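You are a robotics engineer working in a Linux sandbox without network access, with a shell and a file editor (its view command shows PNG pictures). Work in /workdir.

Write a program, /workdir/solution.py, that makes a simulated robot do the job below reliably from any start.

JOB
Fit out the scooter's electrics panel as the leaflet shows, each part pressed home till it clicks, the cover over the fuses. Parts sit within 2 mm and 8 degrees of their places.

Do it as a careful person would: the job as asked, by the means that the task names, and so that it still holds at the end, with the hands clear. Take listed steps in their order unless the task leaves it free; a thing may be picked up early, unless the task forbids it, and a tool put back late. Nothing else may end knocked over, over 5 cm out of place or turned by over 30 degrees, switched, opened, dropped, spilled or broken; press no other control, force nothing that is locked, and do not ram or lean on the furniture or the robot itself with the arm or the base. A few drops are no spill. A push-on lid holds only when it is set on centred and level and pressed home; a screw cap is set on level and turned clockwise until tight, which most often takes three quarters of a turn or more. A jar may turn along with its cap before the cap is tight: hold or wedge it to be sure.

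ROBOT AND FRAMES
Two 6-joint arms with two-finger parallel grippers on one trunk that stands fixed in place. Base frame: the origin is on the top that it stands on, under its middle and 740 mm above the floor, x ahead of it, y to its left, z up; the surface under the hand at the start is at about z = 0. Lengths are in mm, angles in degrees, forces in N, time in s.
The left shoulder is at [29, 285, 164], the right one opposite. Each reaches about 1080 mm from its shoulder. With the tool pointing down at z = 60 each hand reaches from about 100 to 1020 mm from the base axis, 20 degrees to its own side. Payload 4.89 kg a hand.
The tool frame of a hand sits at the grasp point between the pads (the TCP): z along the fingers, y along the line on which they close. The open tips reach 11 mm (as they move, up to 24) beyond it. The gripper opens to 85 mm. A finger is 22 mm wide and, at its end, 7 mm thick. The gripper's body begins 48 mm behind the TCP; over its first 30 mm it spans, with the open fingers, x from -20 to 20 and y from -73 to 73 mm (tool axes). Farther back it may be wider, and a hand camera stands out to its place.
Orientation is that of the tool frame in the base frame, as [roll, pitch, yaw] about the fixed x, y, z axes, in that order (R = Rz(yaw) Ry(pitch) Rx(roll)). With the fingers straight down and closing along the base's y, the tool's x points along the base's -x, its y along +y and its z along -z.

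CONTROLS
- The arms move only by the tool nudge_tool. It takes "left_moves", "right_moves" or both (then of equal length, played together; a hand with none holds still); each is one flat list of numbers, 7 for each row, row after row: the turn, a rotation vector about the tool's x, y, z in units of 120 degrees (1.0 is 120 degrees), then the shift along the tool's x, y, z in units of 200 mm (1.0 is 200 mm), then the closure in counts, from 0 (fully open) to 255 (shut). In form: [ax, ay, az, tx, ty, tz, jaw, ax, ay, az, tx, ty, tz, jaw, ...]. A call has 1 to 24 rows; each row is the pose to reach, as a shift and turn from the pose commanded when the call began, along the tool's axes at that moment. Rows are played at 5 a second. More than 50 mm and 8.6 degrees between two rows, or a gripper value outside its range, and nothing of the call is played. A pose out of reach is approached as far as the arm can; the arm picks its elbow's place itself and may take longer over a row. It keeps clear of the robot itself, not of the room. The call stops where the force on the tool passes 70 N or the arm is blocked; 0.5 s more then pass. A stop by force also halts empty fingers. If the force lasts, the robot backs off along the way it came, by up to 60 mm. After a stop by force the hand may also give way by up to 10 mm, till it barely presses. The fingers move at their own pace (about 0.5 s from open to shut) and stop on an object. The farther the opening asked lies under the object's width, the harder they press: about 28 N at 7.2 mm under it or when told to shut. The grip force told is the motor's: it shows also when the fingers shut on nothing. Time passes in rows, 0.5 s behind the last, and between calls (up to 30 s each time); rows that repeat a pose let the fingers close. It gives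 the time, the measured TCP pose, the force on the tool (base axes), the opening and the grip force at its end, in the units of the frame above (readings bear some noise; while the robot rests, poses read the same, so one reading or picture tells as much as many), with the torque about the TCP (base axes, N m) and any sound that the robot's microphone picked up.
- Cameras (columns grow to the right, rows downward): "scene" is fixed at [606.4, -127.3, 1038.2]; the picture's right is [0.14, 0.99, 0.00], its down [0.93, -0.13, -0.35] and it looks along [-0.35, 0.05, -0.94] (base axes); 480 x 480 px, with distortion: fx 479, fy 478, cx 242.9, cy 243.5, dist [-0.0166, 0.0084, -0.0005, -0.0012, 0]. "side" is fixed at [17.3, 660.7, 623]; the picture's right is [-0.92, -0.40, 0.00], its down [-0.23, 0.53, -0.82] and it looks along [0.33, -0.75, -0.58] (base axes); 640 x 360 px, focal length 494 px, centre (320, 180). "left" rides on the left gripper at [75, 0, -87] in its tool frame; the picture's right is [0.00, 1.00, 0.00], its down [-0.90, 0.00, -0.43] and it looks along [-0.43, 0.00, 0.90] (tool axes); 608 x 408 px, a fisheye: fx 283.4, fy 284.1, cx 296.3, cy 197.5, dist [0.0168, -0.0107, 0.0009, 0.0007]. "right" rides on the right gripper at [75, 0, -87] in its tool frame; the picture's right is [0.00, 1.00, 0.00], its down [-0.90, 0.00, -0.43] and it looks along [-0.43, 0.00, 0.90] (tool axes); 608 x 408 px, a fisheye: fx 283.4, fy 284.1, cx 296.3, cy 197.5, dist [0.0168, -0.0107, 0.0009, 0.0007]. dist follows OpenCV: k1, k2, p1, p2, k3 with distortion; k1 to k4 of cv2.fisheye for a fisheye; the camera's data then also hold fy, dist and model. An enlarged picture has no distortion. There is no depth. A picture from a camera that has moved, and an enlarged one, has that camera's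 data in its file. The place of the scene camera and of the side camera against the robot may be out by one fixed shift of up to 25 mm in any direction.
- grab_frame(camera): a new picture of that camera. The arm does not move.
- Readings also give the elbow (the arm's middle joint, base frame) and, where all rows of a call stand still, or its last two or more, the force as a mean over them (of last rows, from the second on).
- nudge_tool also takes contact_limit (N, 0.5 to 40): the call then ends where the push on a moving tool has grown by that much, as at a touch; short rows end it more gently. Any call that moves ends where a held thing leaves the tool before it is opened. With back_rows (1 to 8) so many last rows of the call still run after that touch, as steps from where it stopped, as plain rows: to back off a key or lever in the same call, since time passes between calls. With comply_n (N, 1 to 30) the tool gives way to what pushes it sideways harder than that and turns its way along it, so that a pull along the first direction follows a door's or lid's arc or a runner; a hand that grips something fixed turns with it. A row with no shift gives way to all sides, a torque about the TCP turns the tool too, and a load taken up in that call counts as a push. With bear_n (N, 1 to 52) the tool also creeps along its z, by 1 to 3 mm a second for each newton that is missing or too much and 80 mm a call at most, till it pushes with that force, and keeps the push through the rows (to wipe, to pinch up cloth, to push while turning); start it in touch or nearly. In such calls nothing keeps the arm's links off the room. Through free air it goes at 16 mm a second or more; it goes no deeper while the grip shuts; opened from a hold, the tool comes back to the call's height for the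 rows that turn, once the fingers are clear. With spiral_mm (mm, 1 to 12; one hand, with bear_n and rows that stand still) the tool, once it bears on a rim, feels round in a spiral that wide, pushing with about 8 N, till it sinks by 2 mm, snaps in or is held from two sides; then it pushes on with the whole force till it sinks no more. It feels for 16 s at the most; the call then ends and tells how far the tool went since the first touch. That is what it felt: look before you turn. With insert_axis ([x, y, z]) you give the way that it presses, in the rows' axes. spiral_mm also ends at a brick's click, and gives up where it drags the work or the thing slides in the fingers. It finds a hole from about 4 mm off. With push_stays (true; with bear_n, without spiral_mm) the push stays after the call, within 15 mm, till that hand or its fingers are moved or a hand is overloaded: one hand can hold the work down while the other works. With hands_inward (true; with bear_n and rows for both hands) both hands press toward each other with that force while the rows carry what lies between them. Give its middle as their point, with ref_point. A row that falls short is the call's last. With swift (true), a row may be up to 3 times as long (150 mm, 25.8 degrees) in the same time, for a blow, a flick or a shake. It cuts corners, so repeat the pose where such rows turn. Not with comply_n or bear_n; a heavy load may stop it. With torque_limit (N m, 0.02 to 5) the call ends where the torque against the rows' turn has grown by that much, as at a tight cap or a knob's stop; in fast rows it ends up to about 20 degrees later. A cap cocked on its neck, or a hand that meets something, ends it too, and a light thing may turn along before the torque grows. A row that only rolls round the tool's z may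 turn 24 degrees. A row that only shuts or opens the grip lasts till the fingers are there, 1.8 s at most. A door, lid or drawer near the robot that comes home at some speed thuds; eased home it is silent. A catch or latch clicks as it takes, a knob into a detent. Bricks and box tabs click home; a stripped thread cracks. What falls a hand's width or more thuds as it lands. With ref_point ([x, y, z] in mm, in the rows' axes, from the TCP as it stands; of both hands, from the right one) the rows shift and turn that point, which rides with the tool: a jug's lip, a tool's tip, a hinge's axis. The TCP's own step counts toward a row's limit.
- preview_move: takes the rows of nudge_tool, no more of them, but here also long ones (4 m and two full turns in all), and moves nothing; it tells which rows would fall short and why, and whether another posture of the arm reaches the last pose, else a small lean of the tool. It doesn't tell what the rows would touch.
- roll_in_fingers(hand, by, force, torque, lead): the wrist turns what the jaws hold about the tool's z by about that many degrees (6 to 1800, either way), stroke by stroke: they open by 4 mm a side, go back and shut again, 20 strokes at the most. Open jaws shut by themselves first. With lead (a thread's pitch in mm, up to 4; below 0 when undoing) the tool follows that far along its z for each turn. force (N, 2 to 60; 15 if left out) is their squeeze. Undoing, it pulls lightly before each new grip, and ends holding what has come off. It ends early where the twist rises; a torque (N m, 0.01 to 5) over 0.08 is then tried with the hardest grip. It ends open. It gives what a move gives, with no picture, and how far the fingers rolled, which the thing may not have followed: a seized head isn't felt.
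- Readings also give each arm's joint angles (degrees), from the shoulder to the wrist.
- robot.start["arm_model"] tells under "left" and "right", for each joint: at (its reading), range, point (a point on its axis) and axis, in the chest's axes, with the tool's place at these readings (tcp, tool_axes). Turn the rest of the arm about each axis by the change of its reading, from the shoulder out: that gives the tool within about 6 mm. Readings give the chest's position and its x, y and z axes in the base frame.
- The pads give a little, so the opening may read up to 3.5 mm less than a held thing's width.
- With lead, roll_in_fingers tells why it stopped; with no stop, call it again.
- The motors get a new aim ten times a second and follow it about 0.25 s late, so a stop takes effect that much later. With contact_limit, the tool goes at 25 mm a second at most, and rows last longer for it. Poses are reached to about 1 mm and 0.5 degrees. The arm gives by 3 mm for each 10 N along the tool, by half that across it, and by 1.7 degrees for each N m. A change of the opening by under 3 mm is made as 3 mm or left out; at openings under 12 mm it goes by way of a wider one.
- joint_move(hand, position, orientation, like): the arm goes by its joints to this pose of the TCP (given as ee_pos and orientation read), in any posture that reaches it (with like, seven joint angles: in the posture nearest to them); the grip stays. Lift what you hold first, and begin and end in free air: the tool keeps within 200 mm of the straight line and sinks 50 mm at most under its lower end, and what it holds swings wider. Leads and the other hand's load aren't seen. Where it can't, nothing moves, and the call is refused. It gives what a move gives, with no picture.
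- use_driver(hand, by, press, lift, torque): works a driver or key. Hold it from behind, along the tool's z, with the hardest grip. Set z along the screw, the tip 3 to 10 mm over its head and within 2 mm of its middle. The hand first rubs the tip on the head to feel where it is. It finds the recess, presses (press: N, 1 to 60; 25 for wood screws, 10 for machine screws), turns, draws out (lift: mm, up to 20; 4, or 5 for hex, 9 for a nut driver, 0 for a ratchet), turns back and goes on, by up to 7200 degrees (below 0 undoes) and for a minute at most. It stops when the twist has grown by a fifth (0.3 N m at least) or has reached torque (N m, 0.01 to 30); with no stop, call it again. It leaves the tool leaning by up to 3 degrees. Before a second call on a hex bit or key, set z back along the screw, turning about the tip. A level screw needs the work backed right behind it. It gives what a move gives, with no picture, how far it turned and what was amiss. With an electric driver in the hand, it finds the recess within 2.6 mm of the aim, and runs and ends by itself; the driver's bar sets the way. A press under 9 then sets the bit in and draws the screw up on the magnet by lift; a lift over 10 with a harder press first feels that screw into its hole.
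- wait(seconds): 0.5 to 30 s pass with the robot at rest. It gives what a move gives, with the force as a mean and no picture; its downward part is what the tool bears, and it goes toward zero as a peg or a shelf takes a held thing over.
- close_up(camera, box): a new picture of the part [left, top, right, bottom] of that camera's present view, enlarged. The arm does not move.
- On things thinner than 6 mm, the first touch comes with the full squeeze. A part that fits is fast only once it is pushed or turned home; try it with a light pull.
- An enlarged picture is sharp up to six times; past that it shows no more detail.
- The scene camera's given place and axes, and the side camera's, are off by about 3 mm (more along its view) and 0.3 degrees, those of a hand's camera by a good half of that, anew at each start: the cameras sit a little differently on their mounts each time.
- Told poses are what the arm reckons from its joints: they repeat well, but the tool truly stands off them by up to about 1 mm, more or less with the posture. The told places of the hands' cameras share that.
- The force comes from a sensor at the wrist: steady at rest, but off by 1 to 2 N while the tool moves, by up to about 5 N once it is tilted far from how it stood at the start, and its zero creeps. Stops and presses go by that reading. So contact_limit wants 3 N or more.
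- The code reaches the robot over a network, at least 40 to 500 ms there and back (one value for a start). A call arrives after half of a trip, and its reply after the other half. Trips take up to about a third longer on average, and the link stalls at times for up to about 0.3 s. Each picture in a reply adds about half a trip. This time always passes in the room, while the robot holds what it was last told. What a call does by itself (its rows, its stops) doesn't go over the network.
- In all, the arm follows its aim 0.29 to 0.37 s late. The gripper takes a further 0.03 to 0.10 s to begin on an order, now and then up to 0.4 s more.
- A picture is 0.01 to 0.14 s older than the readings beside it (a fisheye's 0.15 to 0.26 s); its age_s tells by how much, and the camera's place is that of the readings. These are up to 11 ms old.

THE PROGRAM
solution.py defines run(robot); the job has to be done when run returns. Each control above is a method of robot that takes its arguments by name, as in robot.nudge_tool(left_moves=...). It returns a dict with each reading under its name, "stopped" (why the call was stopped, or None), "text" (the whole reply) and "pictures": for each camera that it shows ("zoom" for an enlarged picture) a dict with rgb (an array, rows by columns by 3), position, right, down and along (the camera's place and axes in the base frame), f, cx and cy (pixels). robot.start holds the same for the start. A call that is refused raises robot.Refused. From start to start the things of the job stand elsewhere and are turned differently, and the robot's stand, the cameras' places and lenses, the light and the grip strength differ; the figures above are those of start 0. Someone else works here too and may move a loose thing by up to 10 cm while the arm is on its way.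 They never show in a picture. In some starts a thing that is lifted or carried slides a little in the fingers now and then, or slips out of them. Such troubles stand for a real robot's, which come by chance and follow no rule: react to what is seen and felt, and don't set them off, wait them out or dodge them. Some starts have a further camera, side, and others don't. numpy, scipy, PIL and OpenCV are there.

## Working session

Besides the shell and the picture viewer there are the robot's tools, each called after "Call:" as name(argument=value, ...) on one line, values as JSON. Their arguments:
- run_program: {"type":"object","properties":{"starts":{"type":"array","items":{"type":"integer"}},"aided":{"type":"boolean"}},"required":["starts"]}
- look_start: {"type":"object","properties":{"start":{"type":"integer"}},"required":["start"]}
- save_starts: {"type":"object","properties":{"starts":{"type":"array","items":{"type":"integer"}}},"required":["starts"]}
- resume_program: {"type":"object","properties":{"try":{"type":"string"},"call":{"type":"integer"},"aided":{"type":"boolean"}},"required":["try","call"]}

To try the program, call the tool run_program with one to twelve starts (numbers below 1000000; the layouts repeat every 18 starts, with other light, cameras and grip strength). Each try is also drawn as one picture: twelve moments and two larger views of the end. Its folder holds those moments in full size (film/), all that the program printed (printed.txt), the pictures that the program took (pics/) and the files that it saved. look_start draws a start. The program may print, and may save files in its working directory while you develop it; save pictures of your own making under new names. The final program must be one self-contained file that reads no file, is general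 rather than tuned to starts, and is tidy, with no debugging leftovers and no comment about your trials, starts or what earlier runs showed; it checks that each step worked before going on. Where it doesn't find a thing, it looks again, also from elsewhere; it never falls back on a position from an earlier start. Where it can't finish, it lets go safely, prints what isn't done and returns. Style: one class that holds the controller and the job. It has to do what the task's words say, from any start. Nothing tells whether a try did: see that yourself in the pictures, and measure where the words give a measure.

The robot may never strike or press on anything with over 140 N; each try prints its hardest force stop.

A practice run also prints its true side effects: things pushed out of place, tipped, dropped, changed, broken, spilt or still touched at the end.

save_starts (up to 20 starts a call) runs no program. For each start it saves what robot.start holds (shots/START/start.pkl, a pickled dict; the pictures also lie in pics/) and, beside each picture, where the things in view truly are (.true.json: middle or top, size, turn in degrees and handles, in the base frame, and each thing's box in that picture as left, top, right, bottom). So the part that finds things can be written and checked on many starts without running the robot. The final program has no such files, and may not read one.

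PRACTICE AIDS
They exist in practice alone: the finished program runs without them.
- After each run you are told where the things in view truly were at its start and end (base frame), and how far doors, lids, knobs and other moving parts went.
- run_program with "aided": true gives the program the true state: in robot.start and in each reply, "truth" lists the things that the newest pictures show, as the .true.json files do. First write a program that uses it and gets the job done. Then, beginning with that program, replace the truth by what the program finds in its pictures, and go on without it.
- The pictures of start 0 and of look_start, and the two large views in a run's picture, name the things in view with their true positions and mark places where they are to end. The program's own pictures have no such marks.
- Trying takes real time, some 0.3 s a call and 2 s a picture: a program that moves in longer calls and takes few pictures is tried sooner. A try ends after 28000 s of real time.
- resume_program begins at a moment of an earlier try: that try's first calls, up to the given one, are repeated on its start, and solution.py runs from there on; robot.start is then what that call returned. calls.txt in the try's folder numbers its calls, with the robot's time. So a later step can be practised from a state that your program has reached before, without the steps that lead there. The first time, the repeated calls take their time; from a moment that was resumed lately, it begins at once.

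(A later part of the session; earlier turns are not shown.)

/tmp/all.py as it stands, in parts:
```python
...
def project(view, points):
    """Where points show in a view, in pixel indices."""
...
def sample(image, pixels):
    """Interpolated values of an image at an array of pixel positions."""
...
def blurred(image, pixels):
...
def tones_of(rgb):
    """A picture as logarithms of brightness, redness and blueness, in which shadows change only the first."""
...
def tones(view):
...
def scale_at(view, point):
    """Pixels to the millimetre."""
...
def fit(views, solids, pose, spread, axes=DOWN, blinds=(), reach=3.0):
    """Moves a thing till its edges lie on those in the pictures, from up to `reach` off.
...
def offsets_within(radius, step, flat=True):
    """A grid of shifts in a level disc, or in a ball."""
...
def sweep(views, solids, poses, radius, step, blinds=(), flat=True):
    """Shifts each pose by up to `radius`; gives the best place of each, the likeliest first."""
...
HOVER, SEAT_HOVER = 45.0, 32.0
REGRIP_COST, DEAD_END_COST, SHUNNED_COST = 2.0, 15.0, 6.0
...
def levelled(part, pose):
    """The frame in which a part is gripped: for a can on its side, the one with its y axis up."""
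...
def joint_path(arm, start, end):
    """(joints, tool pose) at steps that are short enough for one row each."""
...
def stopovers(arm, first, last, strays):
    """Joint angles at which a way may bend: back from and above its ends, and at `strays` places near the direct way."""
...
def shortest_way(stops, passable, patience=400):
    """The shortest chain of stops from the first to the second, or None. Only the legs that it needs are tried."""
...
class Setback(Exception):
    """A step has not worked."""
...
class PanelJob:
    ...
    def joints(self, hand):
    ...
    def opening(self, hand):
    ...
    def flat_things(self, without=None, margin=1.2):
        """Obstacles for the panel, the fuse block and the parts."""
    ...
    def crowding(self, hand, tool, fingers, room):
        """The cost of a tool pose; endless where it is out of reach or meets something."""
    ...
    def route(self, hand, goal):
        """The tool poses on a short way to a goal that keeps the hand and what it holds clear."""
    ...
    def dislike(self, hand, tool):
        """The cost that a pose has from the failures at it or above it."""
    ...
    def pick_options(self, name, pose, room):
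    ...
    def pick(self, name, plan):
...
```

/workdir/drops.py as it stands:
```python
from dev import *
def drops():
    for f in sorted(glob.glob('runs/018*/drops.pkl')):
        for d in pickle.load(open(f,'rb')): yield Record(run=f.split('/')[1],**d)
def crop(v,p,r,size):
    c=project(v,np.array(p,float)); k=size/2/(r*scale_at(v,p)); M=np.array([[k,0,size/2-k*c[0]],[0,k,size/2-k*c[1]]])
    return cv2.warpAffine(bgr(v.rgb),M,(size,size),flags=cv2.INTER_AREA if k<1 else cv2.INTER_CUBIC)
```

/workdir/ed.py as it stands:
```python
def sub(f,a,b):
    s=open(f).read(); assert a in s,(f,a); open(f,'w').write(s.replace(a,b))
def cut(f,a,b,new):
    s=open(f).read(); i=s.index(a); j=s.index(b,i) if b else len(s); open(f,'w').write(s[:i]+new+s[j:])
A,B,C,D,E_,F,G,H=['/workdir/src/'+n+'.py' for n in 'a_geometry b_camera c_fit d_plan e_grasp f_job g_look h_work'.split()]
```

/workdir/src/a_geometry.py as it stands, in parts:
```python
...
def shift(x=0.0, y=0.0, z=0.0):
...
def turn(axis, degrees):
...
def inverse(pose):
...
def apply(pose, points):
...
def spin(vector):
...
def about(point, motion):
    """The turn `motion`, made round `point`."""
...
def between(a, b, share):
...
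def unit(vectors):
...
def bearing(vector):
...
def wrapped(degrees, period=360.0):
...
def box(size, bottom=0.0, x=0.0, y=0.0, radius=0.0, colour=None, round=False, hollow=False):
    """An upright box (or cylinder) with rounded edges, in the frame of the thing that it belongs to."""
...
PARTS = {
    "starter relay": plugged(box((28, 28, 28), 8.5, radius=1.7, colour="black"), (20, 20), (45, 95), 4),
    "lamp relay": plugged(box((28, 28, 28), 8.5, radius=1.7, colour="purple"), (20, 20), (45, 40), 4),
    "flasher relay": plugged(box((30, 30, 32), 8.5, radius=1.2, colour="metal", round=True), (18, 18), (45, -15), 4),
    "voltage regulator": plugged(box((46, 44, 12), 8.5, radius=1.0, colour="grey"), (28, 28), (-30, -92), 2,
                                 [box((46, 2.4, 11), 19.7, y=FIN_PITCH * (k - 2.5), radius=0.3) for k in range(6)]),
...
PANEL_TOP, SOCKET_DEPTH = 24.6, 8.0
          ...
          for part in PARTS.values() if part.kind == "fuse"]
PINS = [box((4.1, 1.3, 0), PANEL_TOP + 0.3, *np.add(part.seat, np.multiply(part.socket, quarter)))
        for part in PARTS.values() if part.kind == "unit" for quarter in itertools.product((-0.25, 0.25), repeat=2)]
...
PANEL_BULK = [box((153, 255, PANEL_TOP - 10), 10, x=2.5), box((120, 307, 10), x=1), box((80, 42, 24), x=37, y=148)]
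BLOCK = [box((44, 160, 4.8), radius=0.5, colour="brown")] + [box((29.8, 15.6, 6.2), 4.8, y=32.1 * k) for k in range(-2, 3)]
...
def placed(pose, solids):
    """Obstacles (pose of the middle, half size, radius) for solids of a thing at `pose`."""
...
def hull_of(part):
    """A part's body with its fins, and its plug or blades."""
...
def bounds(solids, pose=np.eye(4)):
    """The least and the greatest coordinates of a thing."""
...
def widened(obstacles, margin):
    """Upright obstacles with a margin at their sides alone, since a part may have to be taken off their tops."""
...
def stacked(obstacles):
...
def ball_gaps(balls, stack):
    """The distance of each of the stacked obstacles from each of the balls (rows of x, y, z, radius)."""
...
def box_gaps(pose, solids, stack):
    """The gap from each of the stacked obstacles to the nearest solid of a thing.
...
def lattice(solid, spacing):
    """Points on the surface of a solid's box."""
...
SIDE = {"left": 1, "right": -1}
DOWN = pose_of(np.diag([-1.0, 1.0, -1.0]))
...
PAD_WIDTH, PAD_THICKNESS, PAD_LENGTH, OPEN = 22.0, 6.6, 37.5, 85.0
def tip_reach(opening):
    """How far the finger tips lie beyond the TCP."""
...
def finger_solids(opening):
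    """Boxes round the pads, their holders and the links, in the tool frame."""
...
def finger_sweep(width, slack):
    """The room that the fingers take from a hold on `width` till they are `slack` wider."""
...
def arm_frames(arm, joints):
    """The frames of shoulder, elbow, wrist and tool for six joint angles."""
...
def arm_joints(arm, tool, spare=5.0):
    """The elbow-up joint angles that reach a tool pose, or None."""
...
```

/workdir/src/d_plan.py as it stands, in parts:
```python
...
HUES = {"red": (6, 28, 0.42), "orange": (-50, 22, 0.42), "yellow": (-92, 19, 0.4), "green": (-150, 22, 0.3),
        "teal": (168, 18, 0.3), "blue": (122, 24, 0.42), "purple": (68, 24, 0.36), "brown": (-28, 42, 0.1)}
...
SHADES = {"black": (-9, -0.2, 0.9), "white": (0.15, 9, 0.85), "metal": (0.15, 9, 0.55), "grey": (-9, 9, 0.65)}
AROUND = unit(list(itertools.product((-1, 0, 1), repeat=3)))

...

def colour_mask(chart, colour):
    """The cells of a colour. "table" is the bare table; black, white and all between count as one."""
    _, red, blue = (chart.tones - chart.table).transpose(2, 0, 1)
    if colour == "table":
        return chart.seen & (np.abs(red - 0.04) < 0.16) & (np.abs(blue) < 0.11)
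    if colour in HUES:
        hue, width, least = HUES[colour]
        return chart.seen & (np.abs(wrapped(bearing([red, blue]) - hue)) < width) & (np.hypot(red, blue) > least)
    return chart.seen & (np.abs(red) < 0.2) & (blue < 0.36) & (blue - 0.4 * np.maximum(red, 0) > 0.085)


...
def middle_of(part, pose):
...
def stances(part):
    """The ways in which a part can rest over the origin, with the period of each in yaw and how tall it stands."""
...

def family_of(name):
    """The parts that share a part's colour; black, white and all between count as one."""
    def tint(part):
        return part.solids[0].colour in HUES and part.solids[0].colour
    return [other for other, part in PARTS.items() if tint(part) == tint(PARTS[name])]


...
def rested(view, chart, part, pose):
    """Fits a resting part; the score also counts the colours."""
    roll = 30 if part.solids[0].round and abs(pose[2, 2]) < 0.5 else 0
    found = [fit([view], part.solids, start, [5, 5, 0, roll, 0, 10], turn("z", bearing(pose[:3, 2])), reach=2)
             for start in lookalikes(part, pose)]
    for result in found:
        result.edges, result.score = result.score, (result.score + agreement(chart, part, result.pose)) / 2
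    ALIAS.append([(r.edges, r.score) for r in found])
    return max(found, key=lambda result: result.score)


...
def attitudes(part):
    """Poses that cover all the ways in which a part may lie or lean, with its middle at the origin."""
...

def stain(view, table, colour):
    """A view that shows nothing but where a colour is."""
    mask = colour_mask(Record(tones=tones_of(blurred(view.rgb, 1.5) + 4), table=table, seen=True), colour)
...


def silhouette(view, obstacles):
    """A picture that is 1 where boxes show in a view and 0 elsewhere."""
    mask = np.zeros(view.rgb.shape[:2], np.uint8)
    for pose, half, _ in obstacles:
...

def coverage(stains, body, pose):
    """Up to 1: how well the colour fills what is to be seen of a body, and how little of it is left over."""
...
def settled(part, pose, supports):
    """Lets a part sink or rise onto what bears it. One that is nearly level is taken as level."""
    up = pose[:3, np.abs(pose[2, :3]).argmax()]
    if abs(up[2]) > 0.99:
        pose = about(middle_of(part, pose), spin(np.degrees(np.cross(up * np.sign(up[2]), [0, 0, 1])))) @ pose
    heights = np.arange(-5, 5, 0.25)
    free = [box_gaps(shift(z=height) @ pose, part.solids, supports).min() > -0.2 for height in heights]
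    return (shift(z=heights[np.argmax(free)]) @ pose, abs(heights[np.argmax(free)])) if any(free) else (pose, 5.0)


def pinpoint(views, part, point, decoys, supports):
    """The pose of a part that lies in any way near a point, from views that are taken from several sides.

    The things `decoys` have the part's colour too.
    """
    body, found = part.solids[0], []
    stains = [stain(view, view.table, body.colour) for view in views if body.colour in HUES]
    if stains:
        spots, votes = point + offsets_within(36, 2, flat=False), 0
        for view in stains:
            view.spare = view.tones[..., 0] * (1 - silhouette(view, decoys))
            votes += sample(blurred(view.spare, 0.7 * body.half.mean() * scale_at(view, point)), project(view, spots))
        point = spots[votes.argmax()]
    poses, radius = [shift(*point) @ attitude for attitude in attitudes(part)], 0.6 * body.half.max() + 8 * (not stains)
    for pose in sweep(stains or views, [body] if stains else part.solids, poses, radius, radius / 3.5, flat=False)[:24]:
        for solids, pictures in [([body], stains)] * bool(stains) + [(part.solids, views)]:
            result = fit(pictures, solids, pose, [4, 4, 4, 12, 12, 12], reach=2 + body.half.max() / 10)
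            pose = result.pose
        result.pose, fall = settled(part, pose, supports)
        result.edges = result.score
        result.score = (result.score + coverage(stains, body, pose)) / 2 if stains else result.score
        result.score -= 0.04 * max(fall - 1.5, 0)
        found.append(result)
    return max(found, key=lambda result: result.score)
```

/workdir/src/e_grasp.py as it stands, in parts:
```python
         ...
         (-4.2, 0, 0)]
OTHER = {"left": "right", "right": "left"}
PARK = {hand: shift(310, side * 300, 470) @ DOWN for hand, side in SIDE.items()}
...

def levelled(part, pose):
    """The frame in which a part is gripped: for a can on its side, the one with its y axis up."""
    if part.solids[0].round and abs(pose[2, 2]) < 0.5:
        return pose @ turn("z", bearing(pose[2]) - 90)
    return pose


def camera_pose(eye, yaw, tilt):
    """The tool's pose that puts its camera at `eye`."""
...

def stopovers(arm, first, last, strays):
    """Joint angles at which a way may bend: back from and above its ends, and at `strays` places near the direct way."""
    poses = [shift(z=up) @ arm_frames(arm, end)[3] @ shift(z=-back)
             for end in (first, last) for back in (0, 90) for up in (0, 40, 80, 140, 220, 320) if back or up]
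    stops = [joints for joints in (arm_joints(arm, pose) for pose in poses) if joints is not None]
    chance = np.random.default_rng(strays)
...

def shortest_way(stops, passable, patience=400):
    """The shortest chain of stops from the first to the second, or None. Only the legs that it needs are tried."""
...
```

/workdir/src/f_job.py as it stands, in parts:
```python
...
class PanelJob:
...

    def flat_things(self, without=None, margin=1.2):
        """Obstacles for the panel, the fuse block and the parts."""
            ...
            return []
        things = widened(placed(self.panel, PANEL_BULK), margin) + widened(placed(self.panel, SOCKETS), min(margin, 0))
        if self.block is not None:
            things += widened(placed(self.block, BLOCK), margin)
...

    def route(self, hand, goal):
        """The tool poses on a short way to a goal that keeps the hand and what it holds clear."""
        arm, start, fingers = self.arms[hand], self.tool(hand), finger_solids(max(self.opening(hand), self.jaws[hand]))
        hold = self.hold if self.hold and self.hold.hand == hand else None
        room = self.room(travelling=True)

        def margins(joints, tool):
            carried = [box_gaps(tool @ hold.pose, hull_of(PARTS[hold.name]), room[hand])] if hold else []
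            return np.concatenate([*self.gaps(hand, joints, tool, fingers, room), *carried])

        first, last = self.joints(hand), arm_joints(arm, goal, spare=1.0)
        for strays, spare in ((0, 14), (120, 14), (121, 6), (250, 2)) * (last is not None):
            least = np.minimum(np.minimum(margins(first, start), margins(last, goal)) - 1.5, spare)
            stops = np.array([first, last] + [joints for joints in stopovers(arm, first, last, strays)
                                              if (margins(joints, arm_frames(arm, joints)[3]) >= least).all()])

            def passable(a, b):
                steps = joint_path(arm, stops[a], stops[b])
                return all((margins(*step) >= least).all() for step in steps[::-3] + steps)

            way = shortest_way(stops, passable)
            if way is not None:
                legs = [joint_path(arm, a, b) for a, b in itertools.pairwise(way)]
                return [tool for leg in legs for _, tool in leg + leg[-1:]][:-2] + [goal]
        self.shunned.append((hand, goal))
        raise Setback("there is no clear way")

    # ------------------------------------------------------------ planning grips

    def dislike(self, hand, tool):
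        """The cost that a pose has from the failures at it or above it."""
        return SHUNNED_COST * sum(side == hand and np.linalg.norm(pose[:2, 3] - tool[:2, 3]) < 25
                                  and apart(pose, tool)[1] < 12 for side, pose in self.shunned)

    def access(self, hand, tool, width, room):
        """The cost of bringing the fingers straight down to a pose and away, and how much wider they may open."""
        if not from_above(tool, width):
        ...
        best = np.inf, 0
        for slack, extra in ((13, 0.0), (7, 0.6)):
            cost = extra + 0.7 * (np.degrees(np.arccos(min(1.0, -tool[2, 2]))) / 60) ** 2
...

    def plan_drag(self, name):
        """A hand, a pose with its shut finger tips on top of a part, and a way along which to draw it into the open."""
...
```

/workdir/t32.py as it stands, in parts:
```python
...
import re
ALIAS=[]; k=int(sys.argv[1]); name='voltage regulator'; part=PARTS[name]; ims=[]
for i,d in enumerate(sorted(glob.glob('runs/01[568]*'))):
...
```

```bash
cd /workdir; export OMP_NUM_THREADS=1; sed -i 's/^ALIAS=\[\]; /import dev; ALIAS=dev.ALIAS=[]; /' t32.py; (python t32.py 0 > /tmp/o0 & python t32.py 1 > /tmp/o1; wait); cat /tmp/o0 /tmp/o1 | sort -n; python - <<'EOF'
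import cv2,glob,numpy as np
F=sorted(glob.glob('/tmp/reg_*.png')); I=[cv2.imread(f) for f in F]; I+=[0*I[0]]*(-len(I)%8)
cv2.imwrite('/tmp/m.png',np.vstack([np.hstack(I[k:k+8]) for k in range(0,len(I),8)]))
EOF
```

```text
015_start100 id e0.75(+0.12) s0.63(+0.03) | at e0.74(+0.12) s0.87(+0.07)
015_start101 id e0.66(+0.06) s0.75(+0.17) | at e0.72(+0.11) s0.72(+0.15)
015_start102 id e0.74(+0.12) s0.68(+0.09) | at e0.72(+0.12) s0.86(+0.08)
015_start103 id e0.62(+0.08) s0.81(+0.18) | at e0.60(-0.11) s0.61(+0.04)
015_start104 
015_start107 id e0.64(+0.11) s0.82(+0.19) | at e0.74(+0.15) s0.77(+0.14)
016_start111 id e0.60(+0.07) s0.76(+0.08) | at e0.75(+0.11) s0.88(+0.06)
016_start113 id e0.55(+0.05) s0.78(+0.17) | at e0.70(+0.08) s0.81(+0.05)
016_start115 id e0.69(+0.10) s0.84(+0.19) | at e0.76(+0.14) s0.86(+0.07)
016_start116 id e0.59(+0.07) s0.79(+0.19) | at e0.79(+0.13) s0.51(+0.02)
016_start117 id e0.56(+0.07) s0.78(+0.18) | at e0.65(+0.11) s0.78(+0.16)
016_start119 id e0.51(+0.04) s0.69(+0.16) | at e0.54(+0.07) s0.51(+0.12)
016_start122 id e0.71(+0.09) s0.86(+0.20) | at e0.79(+0.13) s0.90(+0.07)
016_start123 id e0.54(+0.04) s0.70(+0.16) | at e0.57(-0.10) s0.38(+0.02)
018_start126 id e0.66(+0.09) s0.82(+0.18) | at e0.71(+0.13) s0.86(+0.08)
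018_start127 id e0.62(+0.09) s0.81(+0.20) | at e0.72(+0.09) s0.68(+0.02)
018_start128 id e0.28(+0.01) s0.64(+0.16) | at e0.71(+0.08) s0.85(+0.05)
018_start130 id e0.56(+0.07) s0.78(+0.18) | at e0.79(+0.10) s0.90(+0.07)
018_start132 id e0.54(+0.03) s0.77(+0.11) | at e0.56(+0.07) s0.78(+0.07)
018_start136 id e0.67(+0.09) s0.60(+0.03) | at e0.62(+0.09) s0.81(+0.05)
018_start138 id e0.55(+0.09) s0.77(+0.16) | at e0.72(+0.12) s0.86(+0.11)
018_start142 id e0.53(+0.10) s0.76(+0.19) | at e0.68(+0.13) s0.84(+0.07)
```

View /tmp/m.png

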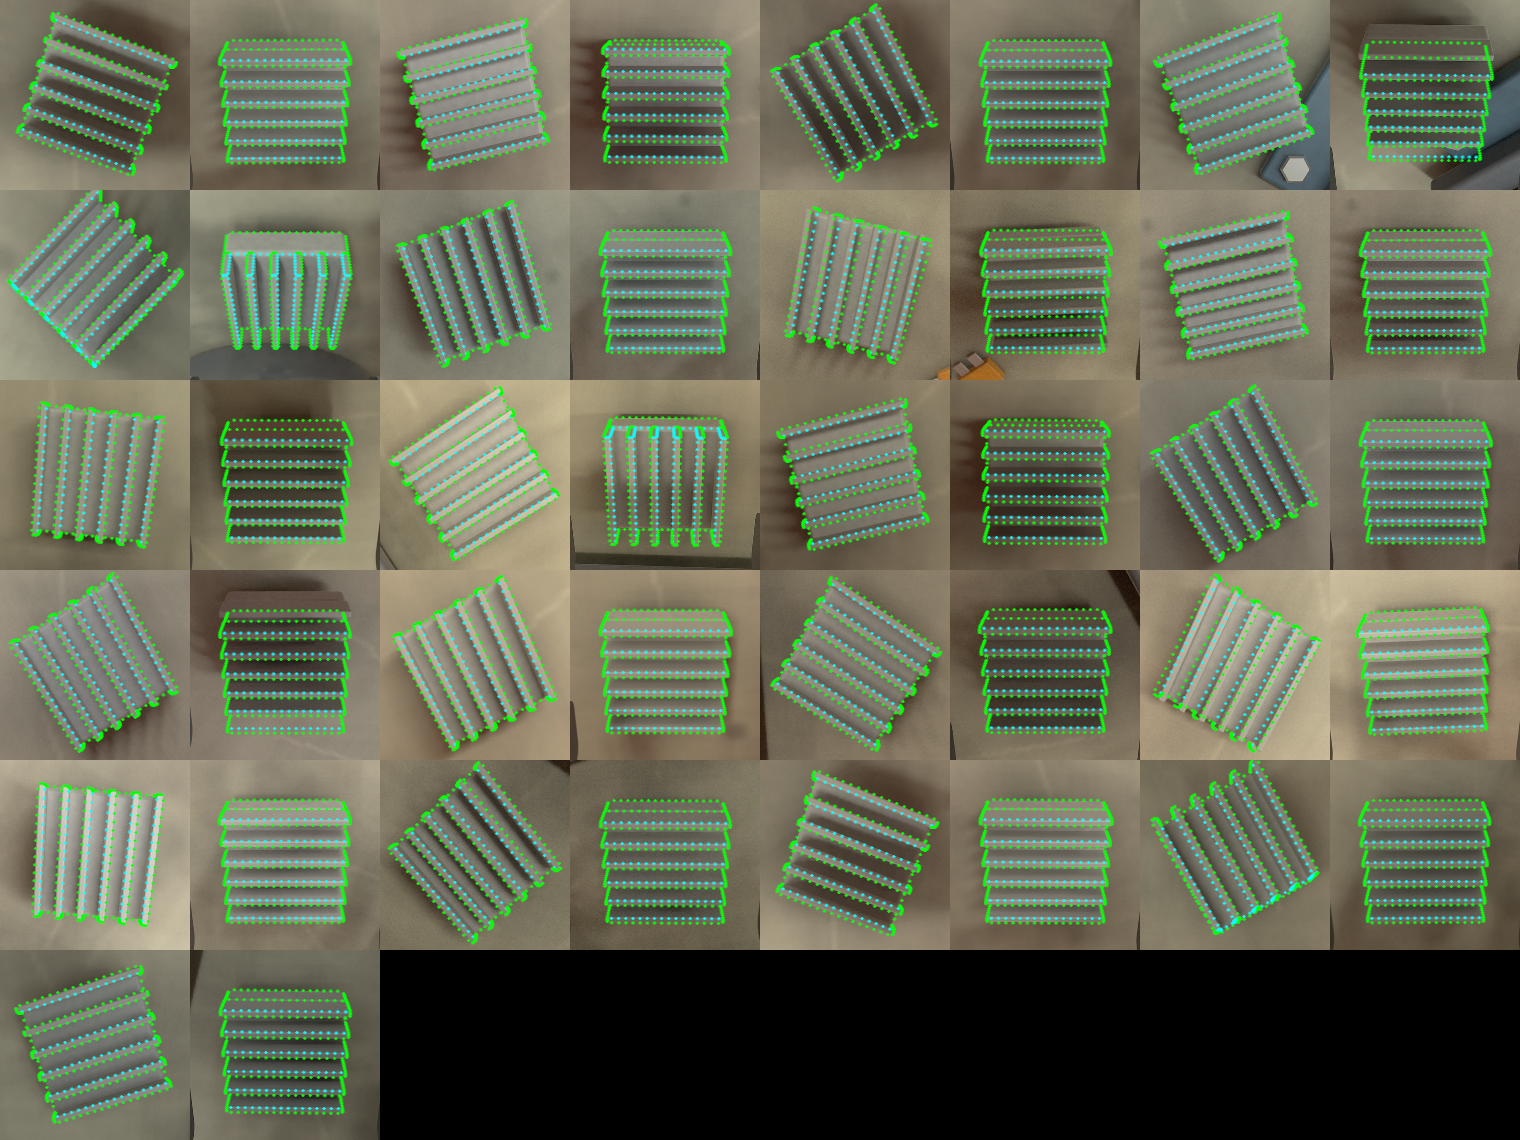

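```bash
cd /workdir; export OMP_NUM_THREADS=1; cat > e33.py <<'EOF'
from ed import *
sub(D,'''    ALIAS.append([(r.edges, r.score) for r in found])
    return max(found, key=lambda result: result.score)
''','''    return max(found, key=lambda result: result.score + result.edges)
''')
sub(D,'''def colour_mask(chart, colour):
    """The cells of a colour. "table" is the bare table; black, white and all between count as one."""''',
'''def colour_mask(chart, colour, vivid=1.0):
    """The cells of a colour. "table" is the bare table; black, white and all between count as one."""''')
sub(D,'''        return chart.seen & (np.abs(wrapped(bearing([red, blue]) - hue)) < width) & (np.hypot(red, blue) > least)''',
'''        return chart.seen & (abs(wrapped(bearing([red, blue]) - hue)) < width) & (np.hypot(red, blue) > vivid * least)''')
sub(D,'''AROUND = unit(''','''# On the panel and the fuse block a part's colour has to be this much stronger, since they are tinted themselves.
VIVID = 1.25
AROUND = unit(''')
cut(D,'def stain(view','def silhouette','''def stain(view, colour):
    """A view that shows nothing but where a colour is."""
    mask = colour_mask(Record(tones=tones_of(blurred(view.rgb, 1.5) + 4), table=view.table, seen=True), colour, VIVID)
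    return Record(**{**vars(view), "tones": blurred(mask, 1)[..., None] * np.float32([1, 0, 0])})


''')
cut(D,'def pinpoint(',None,'''def pinpoint(views, part, point, decoys, supports):
    """The pose of a part that lies in any way near a point, from views that are taken from several sides.

    The things `decoys` have the part's colour too.
    """
    body, found = part.solids[0], []
    stains = [stain(view, body.colour) for view in views if body.colour in HUES]
    if stains:
        spots, votes = point + offsets_within(36, 2, flat=False), 0
        for view in stains:
            view.spare = view.tones[..., 0] * (1 - silhouette(view, decoys))
            votes += sample(blurred(view.spare, 0.7 * body.half.mean() * scale_at(view, point)), project(view, spots))
        point = spots[votes.argmax()]
    poses, radius = [shift(*point) @ attitude for attitude in attitudes(part)], 0.6 * body.half.max() + 8 * (not stains)
    for pose in sweep(stains or views, [body] if stains else part.solids, poses, radius, radius / 3.5, flat=False)[:24]:
        for solids, pictures in [([body], stains)] * bool(stains) + [(part.solids, views)]:
            result = fit(pictures, solids, pose, [4, 4, 4, 12, 12, 12], reach=2 + body.half.max() / 10)
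            pose = result.pose
        result.pose, fall = settled(part, pose, supports)
        result.edges = result.score
        result.score = (result.edges + coverage(stains, body, pose)) / 2 if stains else result.edges
        result.score -= 0.04 * max(fall - 1.5, 0) + 0.5 * max(0.6 - result.share, 0) * (not stains)
        found.append(result)
    return max(found, key=lambda result: result.score)
''')
sub(D,'''def family_of(name):''','''def lies_plainly(part, pose):
    """Tells whether a part rests on the table in one of its stances."""
    pose = levelled(part, pose)
    return bounds(part.solids, pose)[0][2] < 1 and np.abs(pose[2, :3]).max() > 0.999


def family_of(name):''')
cut(E_,'def levelled(','def camera_pose','')
sub(D,'''def lies_plainly(''','''def levelled(part, pose):
    """The frame in which a part is gripped: for a can on its side, the one with its y axis up."""
    if part.solids[0].round and abs(pose[2, 2]) < 0.5:
        return pose @ turn("z", bearing(pose[2]) - 90)
    return pose


def lies_plainly(''')
sub(D,'''    up = pose[:3, np.abs(pose[2, :3]).argmax()]
    if abs(up[2]) > 0.99:
        pose = about(middle_of(part, pose), spin(np.degrees(np.cross(up * np.sign(up[2]), [0, 0, 1])))) @ pose
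    heights = np.arange(-5, 5, 0.25)
    free = [box_gaps(shift(z=height) @ pose, part.solids, supports).min() > -0.2 for height in heights]
''','''    up = max(levelled(part, pose)[:3, :3].T, key=lambda axis: abs(axis[2]))
    if abs(up[2]) > 0.99:
        pose = about(middle_of(part, pose), spin(np.degrees(np.cross(up * np.sign(up[2]), [0, 0, 1])))) @ pose
    heights, frame = np.arange(-5, 5, 0.25), levelled(part, pose)
    free = [box_gaps(shift(z=height) @ frame, part.solids, supports).min() > -0.2 for height in heights]
''')
sub(D,'''    pose = levelled(part, pose)
    return bounds(part.solids, pose)[0][2] < 1 and np.abs(pose[2, :3]).max() > 0.999''',
'''    frame = levelled(part, pose)
    return bounds(part.solids[:1] + hull_of(part), frame)[0][2] < 1 and np.abs(frame[2, :3]).max() > 0.999''')
sub(D,'part.solids[:1] + hull_of(part), frame','hull_of(part), frame')
sub(A,'''PINS = [''','''RIMS = [box(np.where(axis, 3.4, 2 * socket.half), PANEL_TOP, *(socket.centre + side * axis * (socket.half - 1.7))[:2])
        for socket in SOCKETS for axis in np.eye(3)[:2] for side in (-1, 1)]
PINS = [''')

# ---- routes
cut(E_,'def shortest_way(',None,'''def shortest_way(stops, weights, passable, patience=400):
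    """The shortest chain of stops from the first to the second, or None. Only the legs that it needs are tried."""
    lengths = (np.linalg.norm((stops[:, None] - stops) * [1, 1, 1, 0.6, 0.6, 0.4], axis=2) + 8) * weights
    passable = functools.cache(passable)
    for _ in range(patience):
        before, chain = dijkstra(lengths, indices=1, return_predecessors=True)[1], [0]
        while chain[-1] != 1:
            if before[chain[-1]] < 0:
                return None
            chain.append(before[chain[-1]])
        barred = next((leg for leg in itertools.pairwise(chain) if not passable(*leg)), None)
        if barred is None:
            return stops[chain]
        lengths[barred] = lengths[barred[::-1]] = np.inf
    return None


def share_over(points, things, margin):
    """For each two points, how much of the line between them runs over the things or within `margin` of them."""
    lines = np.linspace(points[:, None], points[None], 12) * [1, 1, 0] + [0, 0, 10]
    gaps = ball_gaps(np.pad(lines.reshape(-1, 3), ((0, 0), (0, 1))), stacked(things))
    return (gaps.min(axis=0) < margin).reshape(lines.shape[:3]).mean(axis=0)


def fingertip_poses(part, pose):
    """(cost, pose) of the ways to set the shut finger tips on top of a part, the best first."""
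    points = apply(levelled(part, pose), lattice(hull_of(part)[0], 1.5))
    crown, found = points[points[:, 2] > points[:, 2].max() - 1], []
    middle = np.array([*crown.mean(axis=0)[:2], crown[:, 2].max()])
    for yaw, tilt, offset in itertools.product(range(0, 360, 15), (0, -25, 25, -50, 50), offsets_within(15, 5)):
        face = shift(*middle) @ turn("z", yaw) @ shift(*offset)
        under = (np.abs(apply(inverse(face), crown)[:, :2]) < [2 if tilt else PAD_WIDTH / 2 - 1, PAD_THICKNESS - 1])
        if under.all(axis=1).sum() >= min(3, len(crown)):
            tool = face @ turn("y", tilt) @ DOWN @ shift(np.sign(tilt) * PAD_WIDTH / 2, 0, -tip_reach(0))
            found.append((abs(tilt) / 25 + np.linalg.norm(offset) / (4 if tilt else 8), tool))
    return sorted(found, key=lambda option: option[0])
''')
sub(E_,'''def stopovers(arm, first, last, strays):
    """Joint angles at which a way may bend: back from and above its ends, and at `strays` places near the direct way."""
    poses = [shift(z=up) @ arm_frames(arm, end)[3] @ shift(z=-back)
             for end in (first, last) for back in (0, 90) for up in (0, 40, 80, 140, 220, 320) if back or up]
''','''def stopovers(arm, first, last, poses, strays):
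    """Joint angles at which a way may bend: at `poses`, back from and above its ends, and at `strays` chance places."""
    poses = poses + [shift(z=up) @ arm_frames(arm, end)[3] @ shift(z=-back)
                     for end in (first, last) for back in (0, 90) for up in (0, 40, 80, 140, 220, 320) if back or up]
''')
sub(E_,'''OTHER = {''','''# Places round the panel by which a part may be carried.
BYPASS = [(x, y, z) for x in (-135, 135) for y in (-215, -90, 0, 50, 100, 215) for z in (62, 95)]
OTHER = {''')
cut(F,'    def route(','    # ------------------------------------------------------------ planning grips','''    def route(self, hand, goal):
        """The tool poses on a short way to a goal that keeps the hand and what it holds clear.

        A part is carried over the bare table as far as may be, where it is best to pick up again.
        """
        arm, start, fingers = self.arms[hand], self.tool(hand), finger_solids(max(self.opening(hand), self.jaws[hand]))
        hold = self.hold if self.hold and self.hold.hand == hand else None
        room, first, last = self.room(travelling=True), self.joints(hand), arm_joints(arm, goal, spare=1.0)
        bypass = [shift(*apply(self.panel, place) - (tool @ hold.pose)[:3, 3]) @ tool
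                  for place in BYPASS for tool in (start, between(start, goal, 0.5), goal)] if hold else []

        def margins(joints, tool):
            carried = [box_gaps(tool @ hold.pose, hull_of(PARTS[hold.name]), room[hand])] if hold else []
            return np.concatenate([*self.gaps(hand, joints, tool, fingers, room), *carried])

        for strays, spare in ((0, 14), (120, 14), (121, 6), (250, 2)) * (last is not None):
            least = np.minimum(np.minimum(margins(first, start), margins(last, goal)) - 1.5, spare)
            stops = np.array([first, last] + [joints for joints in stopovers(arm, first, last, bypass, strays)
                                              if (margins(joints, arm_frames(arm, joints)[3]) >= least).all()])

            def passable(a, b):
                steps = joint_path(arm, stops[a], stops[b])
                return all((margins(*step) >= least).all() for step in steps[::-3] + steps)

            weights = 1.0
            if hold:
                places = np.array([(arm_frames(arm, joints)[3] @ hold.pose)[:3, 3] for joints in stops])
                weights += 4 * share_over(places, placed(self.panel, PANEL_BULK) + placed(self.block, BLOCK[:1]), 25)
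            way = shortest_way(stops, weights, passable)
            if way is not None:
                legs = [joint_path(arm, a, b) for a, b in itertools.pairwise(way)]
                return [tool for leg in legs for _, tool in leg + leg[-1:]][:-2] + [goal]
        self.shunned.append((hand, goal))
        raise Setback("there is no clear way")

''')
sub(F,'''        things = widened(placed(self.panel, PANEL_BULK), margin) + widened(placed(self.panel, SOCKETS), min(margin, 0))
''','''        things = widened(placed(self.panel, PANEL_BULK), margin) + widened(placed(self.panel, sockets), min(margin, 0))
''')
sub(F,'def flat_things(self, without=None, margin=1.2):','def flat_things(self, without=None, margin=1.5, sockets=SOCKETS):')
sub(F,'((13, 0.0), (7, 0.6))','((13, 0.0), (7, 0.6), (4.5, 1.5))')
cut(F,'    def plan_drag(',None,'''    def drag_ways(self, name, room):
        """(cost, shift) of the ways along which a part may be drawn to where it has more room."""
        part, pose, things = PARTS[name], levelled(PARTS[name], self.loose[name].pose), room["left"]
        bottom, ways = bounds(part.solids, pose)[0][2], []
        tops = things.poses[:, 2, 3] + (np.abs(things.poses[:, 2, :3]) * things.half).sum(axis=1) + things.radius
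        walls, needs = tops > bottom + 2.5, np.clip(12 + 0.6 * (tops - bottom), 15, 70)

        def gaps(way):
            return np.min([box_gaps(shift(*way) @ pose, hull_of(part), stack) for stack in room.values()], axis=0)

        least = np.minimum(gaps([0, 0, 0]), 2) - 1
        for angle in range(0, 360, 15):
            fall = 0.0
            for length in (5, 10, 16, 24, 34, 46, 60, 75, 90):
                way = length * turn("z", angle)[:3, 0]
                left = gaps(way)
                if (left < least)[walls].any() or fall > 3 and length > 60:
                    break
                plumb = np.array([[*(middle_of(part, pose) + way)[:2], z, 0] for z in np.arange(bottom, -2, -1)])
                fall = max(fall, np.argmax(ball_gaps(plumb, things)[~walls].min(axis=0) < 0))
                ways.append((6 * (np.maximum(1 - left / needs, 0)[walls] ** 2).sum() + length / 60 + fall / 7, way))
        return sorted((option for option in ways if np.linalg.norm(option[1]) > 8), key=lambda option: option[0])

    def plan_drag(self, name):
        """A hand, a pose with its shut finger tips on top of a part, and a way along which to draw it into the open."""
        pose, room, fingers, plans = self.loose[name].pose, self.room(name), finger_sweep(0, 0), []

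        def cost_at(hand, tool, way=(0, 0, 0)):
            return self.crowding(hand, shift(*way) @ tool, fingers, room)

        touches = ((cost + cost_at(hand, tool) + self.dislike(hand, tool), hand, tool)
                   for cost, tool in fingertip_poses(PARTS[name], pose) for hand in SIDE)
        touches = (touch for touch in touches if touch[0] < np.inf and cost_at(*touch[1:], (0, 0, HOVER)) < np.inf)
        touches = sorted(itertools.islice(touches, 150), key=lambda touch: touch[0])
        for merit, way in self.drag_ways(name, room)[:40]:
            steps = [share * way for share in (1, 0.5, 0.25, 0.75)] + [way + [0, 0, HOVER]]
            touch = next((touch for touch in touches if all(cost_at(*touch[1:], step) < np.inf for step in steps)), None)
            if touch and len(plans) < 8:
                outlook = min([DEAD_END_COST] + [pick.cost for pick in self.pick_options(name, shift(*way) @ pose, room)])
                plans.append((merit + touch[0] + outlook / 2, *touch[1:], way))
        return min(plans, key=lambda plan: plan[0])[1:] if plans else None
''')
EOF
python e33.py; sed -i 's/^def supports.*/def supports(J,name): return stacked(TABLE+J.flat_things(name,-1.5,RIMS))\ndef old(J,name):/' t22.py;  (python t22.py 0 0,1,2 > /tmp/o0 & python t22.py 1 0,1,2 > /tmp/o1; wait); cat /tmp/o0 /tmp/o1 | sort -n | cut -d' ' -f1,2,5- | cut -c1-120;  (python t24.py 0 > /tmp/o0 & python t24.py 1 > /tmp/o1; wait); cat /tmp/o0 /tmp/o1 | sort -n
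```

```text
0 blu  27.] score 0.92 edges 0.86 share 0.96 err [ 0.2 -0.5  0.4] tilt 90/90 low 24.8/24.0 3s
1 red -144.   13.] score 0.77 edges 0.61 share 0.97 err [ 0.3  1.2 -0.2] tilt 90/90 low 10.2/10.0 3s
2 ora  36.] score 0.71 edges 0.62 share 1.00 err [ 1.1 -0.1 -0.6] tilt 90/90 low 32.8/33.0 4s
3 yel 30.  27.] score 0.76 edges 0.57 share 0.93 err [-0.2 -1.2  0.3] tilt 90/90 low 24.7/24.0 3s
4 blu -5. -258.    3.] score 0.86 edges 0.72 share 1.00 err [-0.3 -0.1 -0.3] tilt 90/90 low 0.1/0.0 3s
5 red 35.  34.] score 0.52 edges 0.51 share 0.91 err [ 0.2 -0.9  0.5] tilt 180/180 low 24.7/24.0 4s
6 ora -63.    3.] score 0.85 edges 0.71 share 1.00 err [ 0.2  0.4 -0.4] tilt 90/90 low 0.0/0.0 3s
7 blu 27.] score 0.79 edges 0.63 share 0.90 err [-0.1  0.1  0.4] tilt 90/90 low 24.8/24.0 3s
8 red 101.  27.] score 0.78 edges 0.69 share 0.80 err [-0.3 -0.8  0.2] tilt 90/90 low 24.6/24.0 3s
9 ora 31.] score 0.75 edges 0.59 share 1.00 err [-0.3 -0.3  0.4] tilt 116/116 low 24.7/24.0 3s
10 blu 42.  27.] score 0.77 edges 0.66 share 1.00 err [-0.   0.8  0.3] tilt 90/90 low 24.7/24.0 4s
11 red 27.] score 0.85 edges 0.74 share 0.72 err [-0.1 -0.3  0.3] tilt 90/90 low 24.7/24.0 3s
12 ora   10.] score 0.71 edges 0.64 share 1.00 err [ 1.  -1.5 -0.3] tilt 90/90 low 0.1/0.0 3s
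13 yel 27.] score 0.84 edges 0.69 share 0.99 err [0.3 0.2 0.2] tilt 90/90 low 24.6/24.0 3s
14 blu 27.] score 0.89 edges 0.80 share 1.00 err [-0.1 -0.6  0.3] tilt 90/90 low 24.7/24.0 4s
15 red   3.] score 0.85 edges 0.72 share 1.00 err [ 0.2  0.2 -0.4] tilt 90/90 low 0.0/0.0 3s
16 ora 28.] score 0.71 edges 0.78 share 0.74 err [ 0.5 -0.3  0.7] tilt 90/90 low 24.8/24.0 3s
17 gre -285.   15.] score 0.91 edges 0.85 share 0.98 err [-0.3  0.3 -0.1] tilt 90/90 low 5.0/5.0 3s
18 yel  3.  27.] score 0.86 edges 0.77 share 1.00 err [0.3 0.1 0.3] tilt 90/90 low 24.7/24.0 4s
19 blu 138.    3.] score 0.88 edges 0.76 share 1.00 err [-0.8 -0.  -0.2] tilt 90/90 low 0.2/0.0 3s
20 red 14.  34.] score 0.85 edges 0.80 share 0.97 err [-0.   0.1  0.6] tilt nan/180 low 24.8/24.0 3s
21 ora 5. 27.] score 0.77 edges 0.70 share 0.91 err [0.7 0.2 0.3] tilt 90/90 low 24.7/24.0 3s
22 blu 100.   3.] score 0.72 edges 0.77 share 0.18 err [-1.   0.2  6.5] tilt 96/90 low 0.7/0.0 3s
23 red 10. -135.   19.] score 0.85 edges 0.71 share 1.00 err [ 0.5 -0.8  0.2] tilt 81/80 low 10.3/9.0 3s
24 ora  31.] score 0.67 edges 0.41 share 0.93 err [ 1.3 -3.8  3.9] tilt 140/51 low 24.8/22.0 4s
25 blu 42.  27.] score 0.80 edges 0.61 share 1.00 err [0.9 0.  0.4] tilt 90/90 low 24.8/24.0 4s
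26 red -316.   11.] score 0.87 edges 0.74 share 0.99 err [ 0.3 -0.1  0.1] tilt 88/87 low 4.9/5.0 3s
27 ora 27.] score 0.89 edges 0.80 share 0.69 err [0.9 0.7 0.2] tilt 90/90 low 24.6/24.0 3s
0 blu [-41. -55.  27.] NO PICK ('left', array([-20.78,  12.  ,   0.  ])) 5s
1 red [ -34. -149.   13.] NO PICK ('left', array([ -8.  , -13.86,   0.  ])) 5s
2 ora [-45. 113.  35.] left True w 19.1 tilt 45 slack 13 gcost 1.0 cost 2.1 total 2.8 1s
3 yel [-52.  38.  27.] NO PICK ('left', array([-16.97,  16.97,   0.  ])) 6s
4 blu [ -14. -260.    3.] right True w 19.1 tilt 60 slack 13 gcost 0.8 cost 1.6 total 2.6 0s
5 red [-35.  34.  44.] right False w 5.2 tilt 0 slack 13 gcost 0.0 cost 0.7 total 22.6 9s
6 ora [-174.  -66.    3.] right False w 19.1 tilt 0 slack 13 gcost 0.0 cost 0.0 total 3.8 6s
7 blu [34. 61. 27.] left False w 19.1 tilt 0 slack 13 gcost 0.5 cost 2.4 total 7.5 5s
8 red [  5. 106.  27.] left False w 19.1 tilt 0 slack 13 gcost 0.5 cost 2.7 total 7.7 5s
9 ora [28. 68. 36.] left False w 19.1 tilt 11 slack 13 gcost 0.2 cost 0.4 total 4.7 5s
10 blu [-50.  42.  27.] left True w 19.1 tilt 60 slack 13 gcost 0.8 cost 2.3 total 3.3 1s
11 red [28. 45. 27.] left False w 19.1 tilt 0 slack 13 gcost 0.6 cost 1.0 total 6.2 5s
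12 ora [-100. -148.   10.] right True w 5.2 tilt 30 slack 13 gcost 0.2 cost 0.5 total 1.6 1s
13 yel [27.  5. 27.] left False w 19.1 tilt 0 slack 4.5 gcost 0.5 cost 4.1 total 9.4 6s
14 blu [-13.  13.  27.] left False w 19.1 tilt 15 slack 13 gcost 1.2 cost 1.9 total 7.2 5s
15 red [174. -61.   3.] NO PICK ('left', array([-51.96, -30.  ,   0.  ])) 5s
16 ora [37. 24. 29.] NO PICK ('left', array([-24.,   0.,   0.])) 5s
17 gre [ -61. -278.   15.] right False w 5.2 tilt 23 slack 7 gcost 0.0 cost 1.5 total 10.4 6s
18 yel [-50.   1.  27.] left True w 19.1 tilt 60 slack 13 gcost 0.8 cost 2.2 total 3.3 1s
19 blu [-269.  144.    3.] left False w 19.1 tilt 15 slack 13 gcost 0.2 cost 0.3 total 5.2 5s
20 red [-43.  14.  44.] left False w 5.2 tilt 30 slack 13 gcost 1.3 cost 1.7 total 10.4 8s
21 ora [29. -2. 27.] NO PICK ('right', array([-20.78, -12.  ,   0.  ])) 5s
22 blu [64. 96. 10.] NO PICK None 1s
23 red [   1. -138.   18.] NO PICK ('left', array([ 16.97, -16.97,   0.  ])) 11s
24 ora [-36. -23.  42.] NO PICK ('right', array([-34.,   0.,   0.])) 12s
25 blu [-18.  35.  27.] left False w 19.1 tilt 15 slack 13 gcost 1.6 cost 2.5 total 7.6 5s
26 red [ -53. -317.   11.] NO PICK ('left', array([34.,  0.,  0.])) 3s
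27 ora [31. 44. 27.] left True w 19.1 tilt 60 slack 13 gcost 1.4 cost 4.8 total 5.0 0s
1056
1056/workdir/t22.py:18: RuntimeWarning: invalid value encountered in arccos
  print(i,d.name[:3],apply(inverse(J.panel),c).round(),'score %.2f edges %.2f share %.2f'%(r.score,r.edges,r.share),'err',(mid-c).round(1),'tilt %.0f/%s'%(np.degrees(np.arccos(r.pose[2,2])),d.truth['tilt']),'low %.1f/%s'%(lo[2],d.truth['foot_top_z'][0]),'%.0fs'%(time.process_time()-t0),flush=True)
```

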